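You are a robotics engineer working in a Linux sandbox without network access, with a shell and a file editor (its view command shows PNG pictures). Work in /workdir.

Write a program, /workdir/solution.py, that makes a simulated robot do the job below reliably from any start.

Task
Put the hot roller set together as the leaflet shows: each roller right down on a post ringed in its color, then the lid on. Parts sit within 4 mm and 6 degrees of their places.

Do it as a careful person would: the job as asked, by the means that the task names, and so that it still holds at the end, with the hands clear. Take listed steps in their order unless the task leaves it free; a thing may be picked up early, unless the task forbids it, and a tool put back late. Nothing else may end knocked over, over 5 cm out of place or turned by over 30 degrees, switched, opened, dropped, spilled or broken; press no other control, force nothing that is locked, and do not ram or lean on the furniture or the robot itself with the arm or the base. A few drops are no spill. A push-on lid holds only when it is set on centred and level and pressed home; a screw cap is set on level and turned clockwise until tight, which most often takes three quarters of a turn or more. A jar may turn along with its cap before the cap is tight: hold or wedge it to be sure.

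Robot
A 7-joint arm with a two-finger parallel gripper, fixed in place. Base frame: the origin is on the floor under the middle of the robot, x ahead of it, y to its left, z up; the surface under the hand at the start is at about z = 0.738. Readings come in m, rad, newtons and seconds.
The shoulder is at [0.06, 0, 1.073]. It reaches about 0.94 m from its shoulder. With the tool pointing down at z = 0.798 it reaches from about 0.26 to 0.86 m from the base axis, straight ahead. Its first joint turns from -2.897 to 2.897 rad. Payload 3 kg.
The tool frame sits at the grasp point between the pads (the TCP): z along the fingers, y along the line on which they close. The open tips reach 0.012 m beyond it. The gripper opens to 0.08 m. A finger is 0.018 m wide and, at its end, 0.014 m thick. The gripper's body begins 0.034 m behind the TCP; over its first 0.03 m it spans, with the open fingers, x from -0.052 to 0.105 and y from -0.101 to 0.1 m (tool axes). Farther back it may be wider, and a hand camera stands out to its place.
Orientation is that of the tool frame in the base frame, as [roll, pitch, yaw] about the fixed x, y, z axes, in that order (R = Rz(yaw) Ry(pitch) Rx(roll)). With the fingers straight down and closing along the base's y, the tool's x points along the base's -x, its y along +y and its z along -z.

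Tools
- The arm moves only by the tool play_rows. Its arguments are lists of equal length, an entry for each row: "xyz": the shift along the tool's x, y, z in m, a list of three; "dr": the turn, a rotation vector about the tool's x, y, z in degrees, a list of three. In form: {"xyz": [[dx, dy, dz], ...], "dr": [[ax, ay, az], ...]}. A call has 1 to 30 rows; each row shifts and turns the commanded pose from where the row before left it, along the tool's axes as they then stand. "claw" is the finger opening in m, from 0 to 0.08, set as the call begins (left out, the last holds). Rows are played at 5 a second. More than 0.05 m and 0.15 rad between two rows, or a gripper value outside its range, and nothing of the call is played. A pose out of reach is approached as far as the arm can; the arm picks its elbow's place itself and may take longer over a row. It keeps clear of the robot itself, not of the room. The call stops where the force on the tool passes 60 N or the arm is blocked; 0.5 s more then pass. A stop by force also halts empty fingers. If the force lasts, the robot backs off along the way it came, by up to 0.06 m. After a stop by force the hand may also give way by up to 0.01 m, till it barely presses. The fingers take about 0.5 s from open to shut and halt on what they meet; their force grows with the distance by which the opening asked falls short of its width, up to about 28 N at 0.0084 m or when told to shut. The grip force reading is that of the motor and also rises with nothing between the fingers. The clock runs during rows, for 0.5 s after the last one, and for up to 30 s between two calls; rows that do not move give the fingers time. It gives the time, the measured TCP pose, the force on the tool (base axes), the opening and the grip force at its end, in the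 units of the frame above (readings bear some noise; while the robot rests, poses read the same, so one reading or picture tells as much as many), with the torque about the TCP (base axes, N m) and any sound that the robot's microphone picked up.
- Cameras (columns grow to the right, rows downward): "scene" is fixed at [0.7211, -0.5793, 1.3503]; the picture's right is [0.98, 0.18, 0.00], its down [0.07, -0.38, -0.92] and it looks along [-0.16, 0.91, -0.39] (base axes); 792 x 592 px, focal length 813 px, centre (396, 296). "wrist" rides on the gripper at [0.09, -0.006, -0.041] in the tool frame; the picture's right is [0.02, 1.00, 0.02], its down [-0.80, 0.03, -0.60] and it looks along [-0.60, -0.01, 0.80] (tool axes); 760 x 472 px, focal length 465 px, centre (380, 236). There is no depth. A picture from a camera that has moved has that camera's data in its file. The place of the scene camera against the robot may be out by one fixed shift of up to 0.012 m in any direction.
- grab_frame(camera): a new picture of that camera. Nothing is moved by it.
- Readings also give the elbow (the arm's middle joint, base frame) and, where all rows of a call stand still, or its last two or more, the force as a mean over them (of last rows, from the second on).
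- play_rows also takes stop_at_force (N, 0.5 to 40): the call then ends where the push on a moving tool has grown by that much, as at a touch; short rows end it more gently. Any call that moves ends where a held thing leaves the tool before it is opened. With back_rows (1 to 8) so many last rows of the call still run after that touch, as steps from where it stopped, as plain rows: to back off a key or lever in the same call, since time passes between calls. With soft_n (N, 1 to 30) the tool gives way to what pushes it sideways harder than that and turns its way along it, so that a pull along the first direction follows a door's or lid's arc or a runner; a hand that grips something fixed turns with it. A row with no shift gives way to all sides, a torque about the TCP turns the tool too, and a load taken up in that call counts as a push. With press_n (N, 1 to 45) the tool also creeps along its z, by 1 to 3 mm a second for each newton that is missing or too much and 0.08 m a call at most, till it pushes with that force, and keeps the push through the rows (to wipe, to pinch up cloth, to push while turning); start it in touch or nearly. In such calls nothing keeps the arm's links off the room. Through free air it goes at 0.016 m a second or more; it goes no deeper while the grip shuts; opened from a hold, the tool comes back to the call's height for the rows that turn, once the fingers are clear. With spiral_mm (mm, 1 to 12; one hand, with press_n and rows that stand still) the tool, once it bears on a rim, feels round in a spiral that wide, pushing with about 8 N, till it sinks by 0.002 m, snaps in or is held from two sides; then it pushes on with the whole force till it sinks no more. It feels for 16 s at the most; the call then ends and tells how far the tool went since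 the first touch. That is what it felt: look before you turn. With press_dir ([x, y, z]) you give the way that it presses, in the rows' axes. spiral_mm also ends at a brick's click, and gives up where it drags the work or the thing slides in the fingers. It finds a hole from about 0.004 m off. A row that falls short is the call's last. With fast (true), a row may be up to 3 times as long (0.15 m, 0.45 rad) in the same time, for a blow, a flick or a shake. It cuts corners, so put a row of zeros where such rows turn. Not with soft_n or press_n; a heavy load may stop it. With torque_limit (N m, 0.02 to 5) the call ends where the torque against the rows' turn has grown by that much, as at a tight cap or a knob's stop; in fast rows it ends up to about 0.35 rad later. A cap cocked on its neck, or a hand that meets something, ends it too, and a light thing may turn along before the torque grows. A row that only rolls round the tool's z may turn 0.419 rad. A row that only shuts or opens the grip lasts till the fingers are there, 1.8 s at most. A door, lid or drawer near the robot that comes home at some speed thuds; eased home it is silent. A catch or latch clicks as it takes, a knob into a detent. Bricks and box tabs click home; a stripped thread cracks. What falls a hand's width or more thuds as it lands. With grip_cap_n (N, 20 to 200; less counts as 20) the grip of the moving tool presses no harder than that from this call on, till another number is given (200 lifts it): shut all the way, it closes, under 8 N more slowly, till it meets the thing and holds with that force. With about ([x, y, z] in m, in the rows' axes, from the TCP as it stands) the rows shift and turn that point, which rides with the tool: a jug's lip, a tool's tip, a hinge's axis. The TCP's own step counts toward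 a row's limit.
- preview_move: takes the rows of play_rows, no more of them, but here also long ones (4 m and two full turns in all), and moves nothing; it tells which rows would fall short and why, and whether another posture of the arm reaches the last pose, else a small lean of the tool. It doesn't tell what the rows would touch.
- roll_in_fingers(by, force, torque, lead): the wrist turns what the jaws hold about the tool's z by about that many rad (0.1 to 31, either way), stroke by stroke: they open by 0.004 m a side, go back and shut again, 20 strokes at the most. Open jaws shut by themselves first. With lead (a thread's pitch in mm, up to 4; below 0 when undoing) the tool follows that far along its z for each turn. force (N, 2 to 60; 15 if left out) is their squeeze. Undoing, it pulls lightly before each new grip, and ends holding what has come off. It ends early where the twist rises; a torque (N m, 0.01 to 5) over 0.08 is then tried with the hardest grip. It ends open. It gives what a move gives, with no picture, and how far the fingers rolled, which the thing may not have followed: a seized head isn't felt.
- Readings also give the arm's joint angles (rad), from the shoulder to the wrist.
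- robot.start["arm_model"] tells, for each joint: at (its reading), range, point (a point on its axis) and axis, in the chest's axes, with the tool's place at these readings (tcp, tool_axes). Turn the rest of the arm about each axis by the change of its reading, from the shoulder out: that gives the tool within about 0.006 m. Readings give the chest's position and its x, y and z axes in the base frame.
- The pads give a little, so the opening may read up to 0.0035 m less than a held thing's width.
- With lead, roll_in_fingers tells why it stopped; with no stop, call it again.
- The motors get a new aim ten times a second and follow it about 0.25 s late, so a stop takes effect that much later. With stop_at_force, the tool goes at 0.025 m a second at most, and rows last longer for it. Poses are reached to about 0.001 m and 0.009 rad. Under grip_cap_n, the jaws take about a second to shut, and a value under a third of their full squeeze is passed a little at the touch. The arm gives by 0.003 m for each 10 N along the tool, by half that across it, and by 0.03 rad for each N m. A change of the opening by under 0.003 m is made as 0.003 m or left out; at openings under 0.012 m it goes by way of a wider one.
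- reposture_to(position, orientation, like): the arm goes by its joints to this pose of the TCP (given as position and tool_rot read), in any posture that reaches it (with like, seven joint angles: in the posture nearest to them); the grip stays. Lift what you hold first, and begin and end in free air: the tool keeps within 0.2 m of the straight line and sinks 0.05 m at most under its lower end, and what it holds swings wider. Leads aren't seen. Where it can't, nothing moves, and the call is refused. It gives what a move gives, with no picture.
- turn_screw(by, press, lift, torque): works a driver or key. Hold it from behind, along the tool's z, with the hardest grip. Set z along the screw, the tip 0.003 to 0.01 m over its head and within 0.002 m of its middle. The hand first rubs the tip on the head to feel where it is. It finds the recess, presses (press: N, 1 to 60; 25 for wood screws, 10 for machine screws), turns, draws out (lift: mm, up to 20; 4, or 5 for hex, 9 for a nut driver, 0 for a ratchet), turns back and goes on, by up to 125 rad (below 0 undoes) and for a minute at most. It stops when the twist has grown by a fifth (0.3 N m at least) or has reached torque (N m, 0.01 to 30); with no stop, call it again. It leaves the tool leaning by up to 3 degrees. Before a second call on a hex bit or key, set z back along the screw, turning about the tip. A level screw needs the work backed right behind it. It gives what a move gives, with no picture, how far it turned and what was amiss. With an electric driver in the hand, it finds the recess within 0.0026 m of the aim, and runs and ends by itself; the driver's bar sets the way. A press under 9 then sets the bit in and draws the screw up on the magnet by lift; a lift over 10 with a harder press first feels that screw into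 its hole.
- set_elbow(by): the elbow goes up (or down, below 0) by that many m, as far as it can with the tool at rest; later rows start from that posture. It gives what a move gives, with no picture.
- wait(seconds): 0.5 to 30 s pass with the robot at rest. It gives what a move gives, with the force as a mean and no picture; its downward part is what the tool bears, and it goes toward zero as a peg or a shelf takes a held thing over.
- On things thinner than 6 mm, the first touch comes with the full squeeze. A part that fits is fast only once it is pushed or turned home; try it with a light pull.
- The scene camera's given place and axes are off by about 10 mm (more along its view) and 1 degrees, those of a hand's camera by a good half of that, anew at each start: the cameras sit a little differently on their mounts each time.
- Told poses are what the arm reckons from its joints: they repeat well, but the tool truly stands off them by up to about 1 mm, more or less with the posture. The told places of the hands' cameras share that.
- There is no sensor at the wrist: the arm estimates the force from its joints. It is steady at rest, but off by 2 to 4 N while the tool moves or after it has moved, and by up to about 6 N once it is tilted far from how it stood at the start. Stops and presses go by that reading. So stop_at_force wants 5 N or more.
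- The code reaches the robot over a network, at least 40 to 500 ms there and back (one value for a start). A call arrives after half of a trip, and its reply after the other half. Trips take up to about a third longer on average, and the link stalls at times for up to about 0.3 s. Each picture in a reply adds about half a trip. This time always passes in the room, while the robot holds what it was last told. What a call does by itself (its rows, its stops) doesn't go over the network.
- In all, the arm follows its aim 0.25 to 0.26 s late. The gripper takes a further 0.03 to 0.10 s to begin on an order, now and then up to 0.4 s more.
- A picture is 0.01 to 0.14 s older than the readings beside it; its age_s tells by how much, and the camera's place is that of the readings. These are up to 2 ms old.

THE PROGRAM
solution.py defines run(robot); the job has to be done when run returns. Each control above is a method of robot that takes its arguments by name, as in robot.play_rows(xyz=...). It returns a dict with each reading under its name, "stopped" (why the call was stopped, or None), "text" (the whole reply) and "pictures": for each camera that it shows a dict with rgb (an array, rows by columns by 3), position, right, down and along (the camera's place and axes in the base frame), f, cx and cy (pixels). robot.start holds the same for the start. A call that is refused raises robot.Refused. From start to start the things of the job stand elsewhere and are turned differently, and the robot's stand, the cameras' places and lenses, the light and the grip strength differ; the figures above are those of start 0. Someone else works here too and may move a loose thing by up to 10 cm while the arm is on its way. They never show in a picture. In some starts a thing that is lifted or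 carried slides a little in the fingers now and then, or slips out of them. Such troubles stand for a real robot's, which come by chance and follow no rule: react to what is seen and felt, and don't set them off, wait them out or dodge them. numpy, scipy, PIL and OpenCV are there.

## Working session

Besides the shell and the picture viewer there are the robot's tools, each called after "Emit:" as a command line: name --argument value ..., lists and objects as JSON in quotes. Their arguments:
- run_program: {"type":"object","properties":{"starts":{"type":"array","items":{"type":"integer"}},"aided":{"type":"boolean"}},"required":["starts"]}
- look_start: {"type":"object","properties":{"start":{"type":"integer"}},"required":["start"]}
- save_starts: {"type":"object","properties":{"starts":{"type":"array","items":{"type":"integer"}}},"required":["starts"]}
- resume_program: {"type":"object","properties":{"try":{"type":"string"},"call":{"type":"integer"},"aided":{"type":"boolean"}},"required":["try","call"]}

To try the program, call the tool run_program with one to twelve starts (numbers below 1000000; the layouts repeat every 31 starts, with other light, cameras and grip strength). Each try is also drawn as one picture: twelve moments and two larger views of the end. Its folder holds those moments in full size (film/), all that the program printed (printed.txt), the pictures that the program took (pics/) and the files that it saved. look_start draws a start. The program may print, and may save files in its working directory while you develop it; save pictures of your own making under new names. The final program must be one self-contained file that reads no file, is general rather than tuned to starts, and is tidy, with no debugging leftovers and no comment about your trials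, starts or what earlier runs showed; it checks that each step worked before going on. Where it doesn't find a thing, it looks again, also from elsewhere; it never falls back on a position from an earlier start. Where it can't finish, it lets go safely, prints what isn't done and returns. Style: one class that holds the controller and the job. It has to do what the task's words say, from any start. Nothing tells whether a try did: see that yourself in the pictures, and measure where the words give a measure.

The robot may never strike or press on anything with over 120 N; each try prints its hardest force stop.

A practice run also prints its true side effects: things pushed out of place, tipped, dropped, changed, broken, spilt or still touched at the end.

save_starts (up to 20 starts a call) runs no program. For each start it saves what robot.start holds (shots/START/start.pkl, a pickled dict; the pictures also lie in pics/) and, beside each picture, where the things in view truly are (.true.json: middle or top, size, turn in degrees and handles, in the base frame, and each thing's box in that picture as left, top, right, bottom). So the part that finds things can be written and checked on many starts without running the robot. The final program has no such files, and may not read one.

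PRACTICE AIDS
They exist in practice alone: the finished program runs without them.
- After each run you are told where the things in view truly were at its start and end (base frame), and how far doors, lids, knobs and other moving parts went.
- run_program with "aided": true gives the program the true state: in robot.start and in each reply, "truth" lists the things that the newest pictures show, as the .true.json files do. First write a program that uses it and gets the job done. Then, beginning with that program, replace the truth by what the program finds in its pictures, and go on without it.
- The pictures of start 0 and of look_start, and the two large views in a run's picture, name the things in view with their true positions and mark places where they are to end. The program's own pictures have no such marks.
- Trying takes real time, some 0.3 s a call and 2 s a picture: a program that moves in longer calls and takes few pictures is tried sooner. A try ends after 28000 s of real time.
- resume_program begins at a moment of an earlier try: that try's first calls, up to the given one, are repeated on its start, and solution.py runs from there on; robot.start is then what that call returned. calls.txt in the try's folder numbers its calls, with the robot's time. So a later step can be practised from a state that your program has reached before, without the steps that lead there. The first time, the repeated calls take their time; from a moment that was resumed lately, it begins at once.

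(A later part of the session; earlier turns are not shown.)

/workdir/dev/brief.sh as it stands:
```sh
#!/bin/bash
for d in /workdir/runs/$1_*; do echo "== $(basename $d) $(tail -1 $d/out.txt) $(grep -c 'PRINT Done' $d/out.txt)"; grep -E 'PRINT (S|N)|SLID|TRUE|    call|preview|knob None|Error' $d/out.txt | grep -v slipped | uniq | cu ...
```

Emit:
run_program --starts '[100,101,102,103,104,105,106,107,108,109,110,111]' --aided true

```text
start 100: the program ran to its end; ended at 283 s after 165 calls; force stops 0; side effects: none; picture: runs/012_start100/film.png
truly, at the start (base frame, m): small pink roller middle [0.467, 0.463, 0.78], turned 3.0 degrees; small pink roller middle [0.66, 0.416, 0.78], turned 8.0 degrees; medium teal roller middle [0.694, 0.47, 0.78], turned -58.0 degrees; medium teal roller middle [0.543, 0.506, 0.78], turned 59.0 degrees; large purple roller middle [0.602, 0.362, 0.78], turned -115.0 degrees; large purple roller middle [0.603, 0.549, 0.78], turned -102.0 degrees; heater lid middle [0.225, 0.845, 0.797], turned 83.0 degrees; roller heater middle [0.42, 0.623, 0.795], turned -43.0 degrees; roller board middle [0.427, 0.63, 0.746], turned -43.0 degrees
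truly, at the end (base frame, m): small pink roller middle [0.358, 0.64, 0.827], turned 34.0 degrees; small pink roller middle [0.4, 0.685, 0.827], turned 38.0 degrees; medium teal roller middle [0.437, 0.65, 0.827], turned -74.0 degrees; medium teal roller middle [0.396, 0.606, 0.827], turned 59.0 degrees; large purple roller middle [0.438, 0.566, 0.827], turned -55.0 degrees; large purple roller middle [0.48, 0.61, 0.827], turned -132.0 degrees; heater lid middle [0.421, 0.623, 0.837], turned 137.0 degrees; roller heater middle [0.42, 0.623, 0.795], turned -43.0 degrees; roller board middle [0.427, 0.63, 0.746], turned -43.0 degrees; roller leaflet middle [0.579, 0.848, 0.875], turned -43.0 degrees

start 101: the program ran to its end; ended at 303 s after 165 calls; force stops 0; side effects: none; picture: runs/012_start101/film.png
truly, at the start (base frame, m): small pink roller middle [0.446, 0.403, 0.785], turned -84.0 degrees; small pink roller middle [0.597, 0.359, 0.785], turned -179.0 degrees; medium teal roller middle [0.646, 0.453, 0.785], turned -12.0 degrees; medium teal roller middle [0.509, 0.468, 0.785], turned -22.0 degrees; large purple roller middle [0.513, 0.297, 0.785], turned 49.0 degrees; large purple roller middle [0.619, 0.494, 0.785], turned 168.0 degrees; heater lid middle [0.203, 0.76, 0.803], turned 134.0 degrees; roller heater middle [0.405, 0.582, 0.801], turned -47.0 degrees; roller board middle [0.412, 0.589, 0.751], turned -47.0 degrees
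truly, at the end (base frame, m): small pink roller middle [0.344, 0.604, 0.833], turned -70.0 degrees; small pink roller middle [0.389, 0.645, 0.833], turned 154.0 degrees; medium teal roller middle [0.424, 0.608, 0.833], turned -27.0 degrees; medium teal roller middle [0.379, 0.566, 0.833], turned -36.0 degrees; large purple roller middle [0.419, 0.522, 0.833], turned 18.0 degrees; large purple roller middle [0.464, 0.564, 0.833], turned -146.0 degrees; heater lid middle [0.407, 0.583, 0.843], turned 133.0 degrees; roller heater middle [0.405, 0.582, 0.801], turned -47.0 degrees; roller board middle [0.412, 0.589, 0.751], turned -47.0 degrees; roller leaflet middle [0.618, 0.758, 0.88], turned -49.0 degrees

start 102: the program ran to its end; ended at 315 s after 185 calls; force stops 0; side effects: none; picture: runs/012_start102/film.png
truly, at the start (base frame, m): small pink roller middle [0.553, -0.196, 0.777], turned 18.0 degrees; small pink roller middle [0.639, -0.289, 0.777], turned 86.0 degrees; medium teal roller middle [0.709, -0.328, 0.777], turned 178.0 degrees; medium teal roller middle [0.666, -0.152, 0.777], turned -60.0 degrees; large purple roller middle [0.551, -0.274, 0.777], turned 72.0 degrees; large purple roller middle [0.762, -0.188, 0.777], turned 117.0 degrees; heater lid middle [0.635, 0.244, 0.794], turned 87.0 degrees; coral towel middle [0.594, -0.548, 0.763], its own corners [[0.557, -0.434, 0.747], [0.515, -0.54, 0.747], [0.49, -0.658, 0.748], [0.588, -0.454, 0.784]], 29% lying open
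truly, at the end (base frame, m): small pink roller middle [0.677, 0.039, 0.823], turned 1.0 degrees; small pink roller middle [0.619, 0.041, 0.823], turned 57.0 degrees; medium teal roller middle [0.676, -0.01, 0.823], turned 147.0 degrees; medium teal roller middle [0.617, -0.008, 0.823], turned -90.0 degrees; large purple roller middle [0.615, -0.065, 0.823], turned 65.0 degrees; large purple roller middle [0.674, -0.068, 0.823], turned 87.0 degrees; heater lid middle [0.646, -0.015, 0.832], turned 88.0 degrees; roller heater middle [0.646, -0.015, 0.792], turned -92.0 degrees; roller board middle [0.656, -0.015, 0.744], turned -92.0 degrees; roller leaflet middle [0.926, 0.009, 0.874], turned -93.0 degrees

start 103: the program ran to its end; ended at 306 s after 187 calls; force stops 0; side effects: none; picture: runs/012_start103/film.png
truly, at the start (base frame, m): small pink roller middle [0.57, -0.053, 0.769], turned 86.0 degrees; small pink roller middle [0.669, -0.212, 0.769], turned -64.0 degrees; medium teal roller middle [0.749, -0.161, 0.769], turned -53.0 degrees; medium teal roller middle [0.665, -0.059, 0.769], turned -109.0 degrees; large purple roller middle [0.566, -0.18, 0.769], turned 50.0 degrees; large purple roller middle [0.768, -0.07, 0.769], turned -23.0 degrees; heater lid middle [0.72, 0.359, 0.786], turned 155.0 degrees; roller heater middle [0.672, 0.108, 0.784], turned -93.0 degrees; roller board middle [0.681, 0.108, 0.737], turned -93.0 degrees
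truly, at the end (base frame, m): small pink roller middle [0.645, 0.163, 0.814], turned 101.0 degrees; small pink roller middle [0.704, 0.161, 0.814], turned -91.0 degrees; medium teal roller middle [0.701, 0.112, 0.814], turned -5.0 degrees; medium teal roller middle [0.644, 0.115, 0.814], turned -109.0 degrees; large purple roller middle [0.641, 0.059, 0.814], turned 19.0 degrees; large purple roller middle [0.698, 0.057, 0.814], turned 22.0 degrees; heater lid middle [0.672, 0.108, 0.823], turned 87.0 degrees; roller heater middle [0.672, 0.108, 0.784], turned -93.0 degrees; roller board middle [0.681, 0.108, 0.737], turned -93.0 degrees; roller leaflet middle [0.949, 0.102, 0.867], turned -96.0 degrees

start 104: the program ran to its end; ended at 5424 s after 2582 calls; force stops 0; side effects: none; picture: runs/012_start104/film.png
truly, at the start (base frame, m): small pink roller middle [0.576, 0.271, 0.778], turned 125.0 degrees; small pink roller middle [0.749, 0.246, 0.778], turned -171.0 degrees; medium teal roller middle [0.792, 0.266, 0.778], turned 17.0 degrees; medium teal roller middle [0.641, 0.346, 0.778], turned 170.0 degrees; large purple roller middle [0.635, 0.194, 0.778], turned 155.0 degrees; large purple roller middle [0.717, 0.352, 0.778], turned 35.0 degrees; heater lid middle [0.39, 0.7, 0.796], turned -15.0 degrees
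truly, at the end (base frame, m): small pink roller middle [0.478, 0.481, 0.826], turned -86.0 degrees; small pink roller middle [0.383, 0.323, 0.754], turned -141.0 degrees; medium teal roller middle [0.559, 0.48, 0.826], turned 1.0 degrees; medium teal roller middle [0.641, 0.346, 0.778], turned 170.0 degrees; large purple roller middle [0.635, 0.194, 0.778], turned 155.0 degrees; large purple roller middle [0.717, 0.352, 0.778], turned 35.0 degrees; heater lid middle [0.39, 0.7, 0.796], turned -15.0 degrees; roller heater middle [0.539, 0.455, 0.793], turned -51.0 degrees; roller board middle [0.546, 0.461, 0.743], turned -51.0 degrees; roller leaflet middle [0.756, 0.63, 0.873], turned -51.0 degrees

start 105: the program ran to its end; ended at 434 s after 222 calls; force stops 0; side effects: none; picture: runs/012_start105/film.png
truly, at the start (base frame, m): small pink roller middle [0.585, -0.119, 0.784], turned 105.0 degrees; small pink roller middle [0.681, -0.224, 0.784], turned 120.0 degrees; medium teal roller middle [0.786, -0.218, 0.784], turned 139.0 degrees; medium teal roller middle [0.698, -0.091, 0.784], turned -141.0 degrees; large purple roller middle [0.584, -0.22, 0.784], turned -158.0 degrees; large purple roller middle [0.769, -0.14, 0.784], turned -118.0 degrees; heater lid middle [0.691, 0.277, 0.802], turned 178.0 degrees; roller heater middle [0.679, 0.054, 0.799], turned -88.0 degrees; roller board middle [0.689, 0.054, 0.75], turned -88.0 degrees
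truly, at the end (base frame, m): small pink roller middle [0.648, 0.109, 0.831], turned 103.0 degrees; small pink roller middle [0.707, 0.109, 0.831], turned 133.0 degrees; medium teal roller middle [0.707, 0.06, 0.831], turned 122.0 degrees; medium teal roller middle [0.648, 0.059, 0.831], turned 99.0 degrees; large purple roller middle [0.648, 0.001, 0.831], turned -174.0 degrees; large purple roller middle [0.708, 0.002, 0.831], turned -151.0 degrees; heater lid middle [0.676, 0.053, 0.84], turned 90.0 degrees; roller heater middle [0.678, 0.054, 0.799], turned -90.0 degrees; roller board middle [0.689, 0.054, 0.75], turned -88.0 degrees; roller leaflet middle [0.959, 0.027, 0.88], turned -89.0 degrees

start 106: the program ran to its end; ended at 346 s after 183 calls; force stops 0; side effects: none; picture: runs/012_start106/film.png
truly, at the start (base frame, m): small pink roller middle [0.551, -0.199, 0.774], turned 165.0 degrees; small pink roller middle [0.644, -0.321, 0.774], turned -124.0 degrees; medium teal roller middle [0.757, -0.334, 0.774], turned -171.0 degrees; medium teal roller middle [0.678, -0.202, 0.774], turned -162.0 degrees; large purple roller middle [0.591, -0.312, 0.774], turned -115.0 degrees; large purple roller middle [0.769, -0.203, 0.774], turned 7.0 degrees; heater lid middle [0.633, 0.205, 0.791], turned -107.0 degrees; roller heater middle [0.659, -0.044, 0.789], turned -92.0 degrees; roller board middle [0.669, -0.044, 0.74], turned -92.0 degrees
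truly, at the end (base frame, m): small pink roller middle [0.632, 0.012, 0.82], turned 165.0 degrees; small pink roller middle [0.691, 0.01, 0.82], turned -138.0 degrees; medium teal roller middle [0.63, -0.037, 0.82], turned -155.0 degrees; medium teal roller middle [0.689, -0.039, 0.82], turned -178.0 degrees; large purple roller middle [0.629, -0.095, 0.82], turned -129.0 degrees; large purple roller middle [0.688, -0.096, 0.82], turned -24.0 degrees; heater lid middle [0.659, -0.045, 0.829], turned -92.0 degrees; roller heater middle [0.659, -0.044, 0.789], turned -92.0 degrees; roller board middle [0.669, -0.044, 0.74], turned -92.0 degrees; roller leaflet middle [0.941, -0.108, 0.87], turned -92.0 degrees

start 107: the program ran to its end; ended at 264 s after 163 calls; force stops 0; side effects: none; picture: runs/012_start107/film.png
truly, at the start (base frame, m): small pink roller middle [0.572, -0.138, 0.778], turned -52.0 degrees; small pink roller middle [0.676, -0.27, 0.778], turned -113.0 degrees; medium teal roller middle [0.746, -0.282, 0.778], turned 142.0 degrees; medium teal roller middle [0.675, -0.178, 0.778], turned 11.0 degrees; large purple roller middle [0.588, -0.249, 0.778], turned -98.0 degrees; large purple roller middle [0.775, -0.189, 0.778], turned -27.0 degrees; heater lid middle [0.639, 0.244, 0.795], turned -167.0 degrees; roller heater middle [0.672, 0.013, 0.793], turned -91.0 degrees; roller board middle [0.682, 0.013, 0.745], turned -91.0 degrees
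truly, at the end (base frame, m): small pink roller middle [0.644, 0.068, 0.824], turned -54.0 degrees; small pink roller middle [0.703, 0.067, 0.824], turned -128.0 degrees; medium teal roller middle [0.643, 0.019, 0.824], turned 157.0 degrees; medium teal roller middle [0.702, 0.018, 0.824], turned -35.0 degrees; large purple roller middle [0.643, -0.038, 0.824], turned -112.0 degrees; large purple roller middle [0.702, -0.038, 0.824], turned -62.0 degrees; heater lid middle [0.673, 0.012, 0.833], turned -91.0 degrees; roller heater middle [0.672, 0.013, 0.793], turned -91.0 degrees; roller board middle [0.682, 0.013, 0.745], turned -91.0 degrees; roller leaflet middle [0.957, 0.014, 0.874], turned -92.0 degrees

start 108: the program ran to its end; ended at 338 s after 164 calls; force stops 0; side effects: none; picture: runs/012_start108/film.png
truly, at the start (base frame, m): small pink roller middle [0.598, -0.095, 0.782], turned 47.0 degrees; small pink roller middle [0.671, -0.278, 0.782], turned 52.0 degrees; medium teal roller middle [0.741, -0.264, 0.782], turned -179.0 degrees; medium teal roller middle [0.668, -0.154, 0.782], turned -91.0 degrees; large purple roller middle [0.592, -0.255, 0.782], turned 154.0 degrees; large purple roller middle [0.762, -0.156, 0.782], turned 100.0 degrees; heater lid middle [0.641, 0.295, 0.8], turned 48.0 degrees
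truly, at the end (base frame, m): small pink roller middle [0.694, 0.092, 0.829], turned 48.0 degrees; small pink roller middle [0.633, 0.088, 0.829], turned 35.0 degrees; medium teal roller middle [0.697, 0.041, 0.829], turned -164.0 degrees; medium teal roller middle [0.636, 0.037, 0.829], turned -90.0 degrees; large purple roller middle [0.639, -0.021, 0.829], turned 140.0 degrees; large purple roller middle [0.7, -0.018, 0.829], turned 69.0 degrees; heater lid middle [0.667, 0.034, 0.839], turned 93.0 degrees; roller heater middle [0.666, 0.034, 0.797], turned -87.0 degrees; roller board middle [0.675, 0.034, 0.748], turned -87.0 degrees; roller leaflet middle [0.944, 0.076, 0.878], turned -88.0 degrees

start 109: the program ran to its end; ended at 262 s after 163 calls; force stops 0; side effects: none; picture: runs/012_start109/film.png
truly, at the start (base frame, m): small pink roller middle [0.495, 0.351, 0.781], turned 166.0 degrees; small pink roller middle [0.638, 0.298, 0.781], turned -45.0 degrees; medium teal roller middle [0.725, 0.374, 0.781], turned 156.0 degrees; medium teal roller middle [0.558, 0.398, 0.781], turned -107.0 degrees; large purple roller middle [0.579, 0.305, 0.781], turned 47.0 degrees; large purple roller middle [0.624, 0.51, 0.781], turned -172.0 degrees; heater lid middle [0.266, 0.779, 0.799], turned -112.0 degrees; roller heater middle [0.459, 0.533, 0.797], turned -49.0 degrees; roller board middle [0.466, 0.539, 0.747], turned -49.0 degrees
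truly, at the end (base frame, m): small pink roller middle [0.445, 0.596, 0.828], turned -149.0 degrees; small pink roller middle [0.4, 0.556, 0.828], turned -75.0 degrees; medium teal roller middle [0.478, 0.557, 0.828], turned -144.0 degrees; medium teal roller middle [0.432, 0.518, 0.828], turned -106.0 degrees; large purple roller middle [0.471, 0.473, 0.828], turned 15.0 degrees; large purple roller middle [0.516, 0.512, 0.828], turned -127.0 degrees; heater lid middle [0.458, 0.534, 0.838], turned -49.0 degrees; roller heater middle [0.459, 0.533, 0.797], turned -49.0 degrees; roller board middle [0.466, 0.539, 0.747], turned -49.0 degrees; roller leaflet middle [0.684, 0.701, 0.877], turned -48.0 degrees

start 110: the program ran to its end; ended at 291 s after 171 calls; force stops 0; side effects: none; picture: runs/012_start110/film.png
truly, at the start (base frame, m): small pink roller middle [0.593, -0.015, 0.774], turned -117.0 degrees; small pink roller middle [0.647, -0.159, 0.774], turned -98.0 degrees; medium teal roller middle [0.725, -0.162, 0.774], turned -61.0 degrees; medium teal roller middle [0.656, -0.051, 0.774], turned -103.0 degrees; large purple roller middle [0.578, -0.141, 0.774], turned 129.0 degrees; large purple roller middle [0.732, -0.061, 0.774], turned 5.0 degrees; heater lid middle [0.63, 0.402, 0.792], turned -72.0 degrees; roller heater middle [0.651, 0.131, 0.789], turned -91.0 degrees; roller board middle [0.66, 0.131, 0.739], turned -91.0 degrees
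truly, at the end (base frame, m): small pink roller middle [0.682, 0.188, 0.821], turned -178.0 degrees; small pink roller middle [0.62, 0.189, 0.821], turned -128.0 degrees; medium teal roller middle [0.682, 0.137, 0.821], turned -60.0 degrees; medium teal roller middle [0.62, 0.137, 0.821], turned -103.0 degrees; large purple roller middle [0.62, 0.078, 0.821], turned 99.0 degrees; large purple roller middle [0.681, 0.077, 0.821], turned -26.0 degrees; heater lid middle [0.651, 0.131, 0.831], turned -91.0 degrees; roller heater middle [0.651, 0.131, 0.789], turned -91.0 degrees; roller board middle [0.66, 0.131, 0.739], turned -91.0 degrees; roller leaflet middle [0.921, 0.144, 0.869], turned -90.0 degrees

start 111: the program ran to its end; ended at 272 s after 165 calls; force stops 0; side effects: none; picture: runs/012_start111/film.png
truly, at the start (base frame, m): small pink roller middle [0.567, -0.17, 0.777], turned 59.0 degrees; small pink roller middle [0.632, -0.345, 0.777], turned 111.0 degrees; medium teal roller middle [0.737, -0.354, 0.777], turned 102.0 degrees; medium teal roller middle [0.659, -0.227, 0.777], turned -69.0 degrees; large purple roller middle [0.564, -0.341, 0.777], turned 3.0 degrees; large purple roller middle [0.745, -0.26, 0.777], turned -109.0 degrees; heater lid middle [0.631, 0.184, 0.795], turned 77.0 degrees; roller heater middle [0.665, -0.046, 0.793], turned -92.0 degrees; roller board middle [0.675, -0.047, 0.743], turned -92.0 degrees
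truly, at the end (base frame, m): small pink roller middle [0.636, 0.012, 0.825], turned 90.0 degrees; small pink roller middle [0.698, 0.011, 0.825], turned 81.0 degrees; medium teal roller middle [0.635, -0.039, 0.825], turned 101.0 degrees; medium teal roller middle [0.697, -0.042, 0.825], turned -82.0 degrees; large purple roller middle [0.633, -0.1, 0.825], turned -12.0 degrees; large purple roller middle [0.694, -0.101, 0.825], turned -140.0 degrees; heater lid middle [0.666, -0.048, 0.835], turned 88.0 degrees; roller heater middle [0.665, -0.046, 0.793], turned -92.0 degrees; roller board middle [0.675, -0.047, 0.743], turned -92.0 degrees; roller leaflet middle [0.941, -0.125, 0.873], turned -92.0 degrees
```

```bash
cd /workdir && dev/brief.sh 012
```

```text
== 012_start100 cpu 21 time 283 calls 165 pics 48 1
== 012_start101 cpu 22 time 303 calls 165 pics 48 1
24/p9 t44 check_hold SLID [0.2 0.2 2.6] [-0.1  0.   0. ] TRUE [0.2 1.4 3.5] tilt 0
44/p14 t79 check_hold SLID [0.1 0.  2.9] [0.  0.1 0. ] TRUE [ 0.9 -0.2  5. ] tilt 0
== 012_start102 cpu 27 time 315 calls 185 pics 56 1
PRINT Setback: it is no longer where it was seen.
== 012_start103 cpu 26 time 306 calls 187 pics 57 1
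PRINT Setback: it is no longer where it was seen.
== 012_start104 cpu 309 time 5424 calls 2582 pics 1079 0
121/p52 t239 check_hold SLID [-0.2 -0.2 -7.3] [ 0.  -0.1 -0. ] TRUE [-0.1 -0.2 -6.5] tilt 1
179/p76 t354 check_hold SLID [-0.3  0.1 -6.6] [ 0.1 -0.2 -0. ] TRUE [ 0.8  0.5 -7.6] tilt 2
240/p101 t485 check_hold  TRUE [-2.3  0.2 -7. ] tilt 90
344/p142 t700 check_hold SLID [-0.2  0.  -6.2] [ 0.  -0.1 -0. ] TRUE [ 1.2  0.1 -7.5] tilt 2
402/p166 t819 check_hold  TRUE [-2.5  0.8 -3.5] tilt 90
PRINT Setback: it is no longer where it was seen.
551/p226 t1132 check_hold SLID [-8.  3.  6.] [-0.1 -0.1  0.1] TRUE [-2.4  1.3 -3.7] tilt 89
PRINT Setback: it is no longer where it was seen.
== 012_start105 cpu 29 time 433 calls 222 pics 67 1
PRINT Setback: it is no longer where it was seen.
207/p62 t386 check_hold  TRUE [-4.4  0.9 -1.3] tilt 5
    call 211 411.4  0.0154 {'the tool went since the first touch': [-0.0034, -0.0009, -0.0006]} ['put_on_heater'] [-0.2 -4.8 86.9]
== 012_start106 cpu 26 time 346 calls 183 pics 55 1
PRINT Setback: it is no longer where it was seen.
== 012_start107 cpu 23 time 264 calls 163 pics 47 1
== 012_start108 cpu 23 time 337 calls 164 pics 47 1
== 012_start109 cpu 22 time 261 calls 163 pics 47 1
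== 012_start110 cpu 25 time 290 calls 171 pics 51 1
== 012_start111 cpu 23 time 272 calls 165 pics 48 1
```

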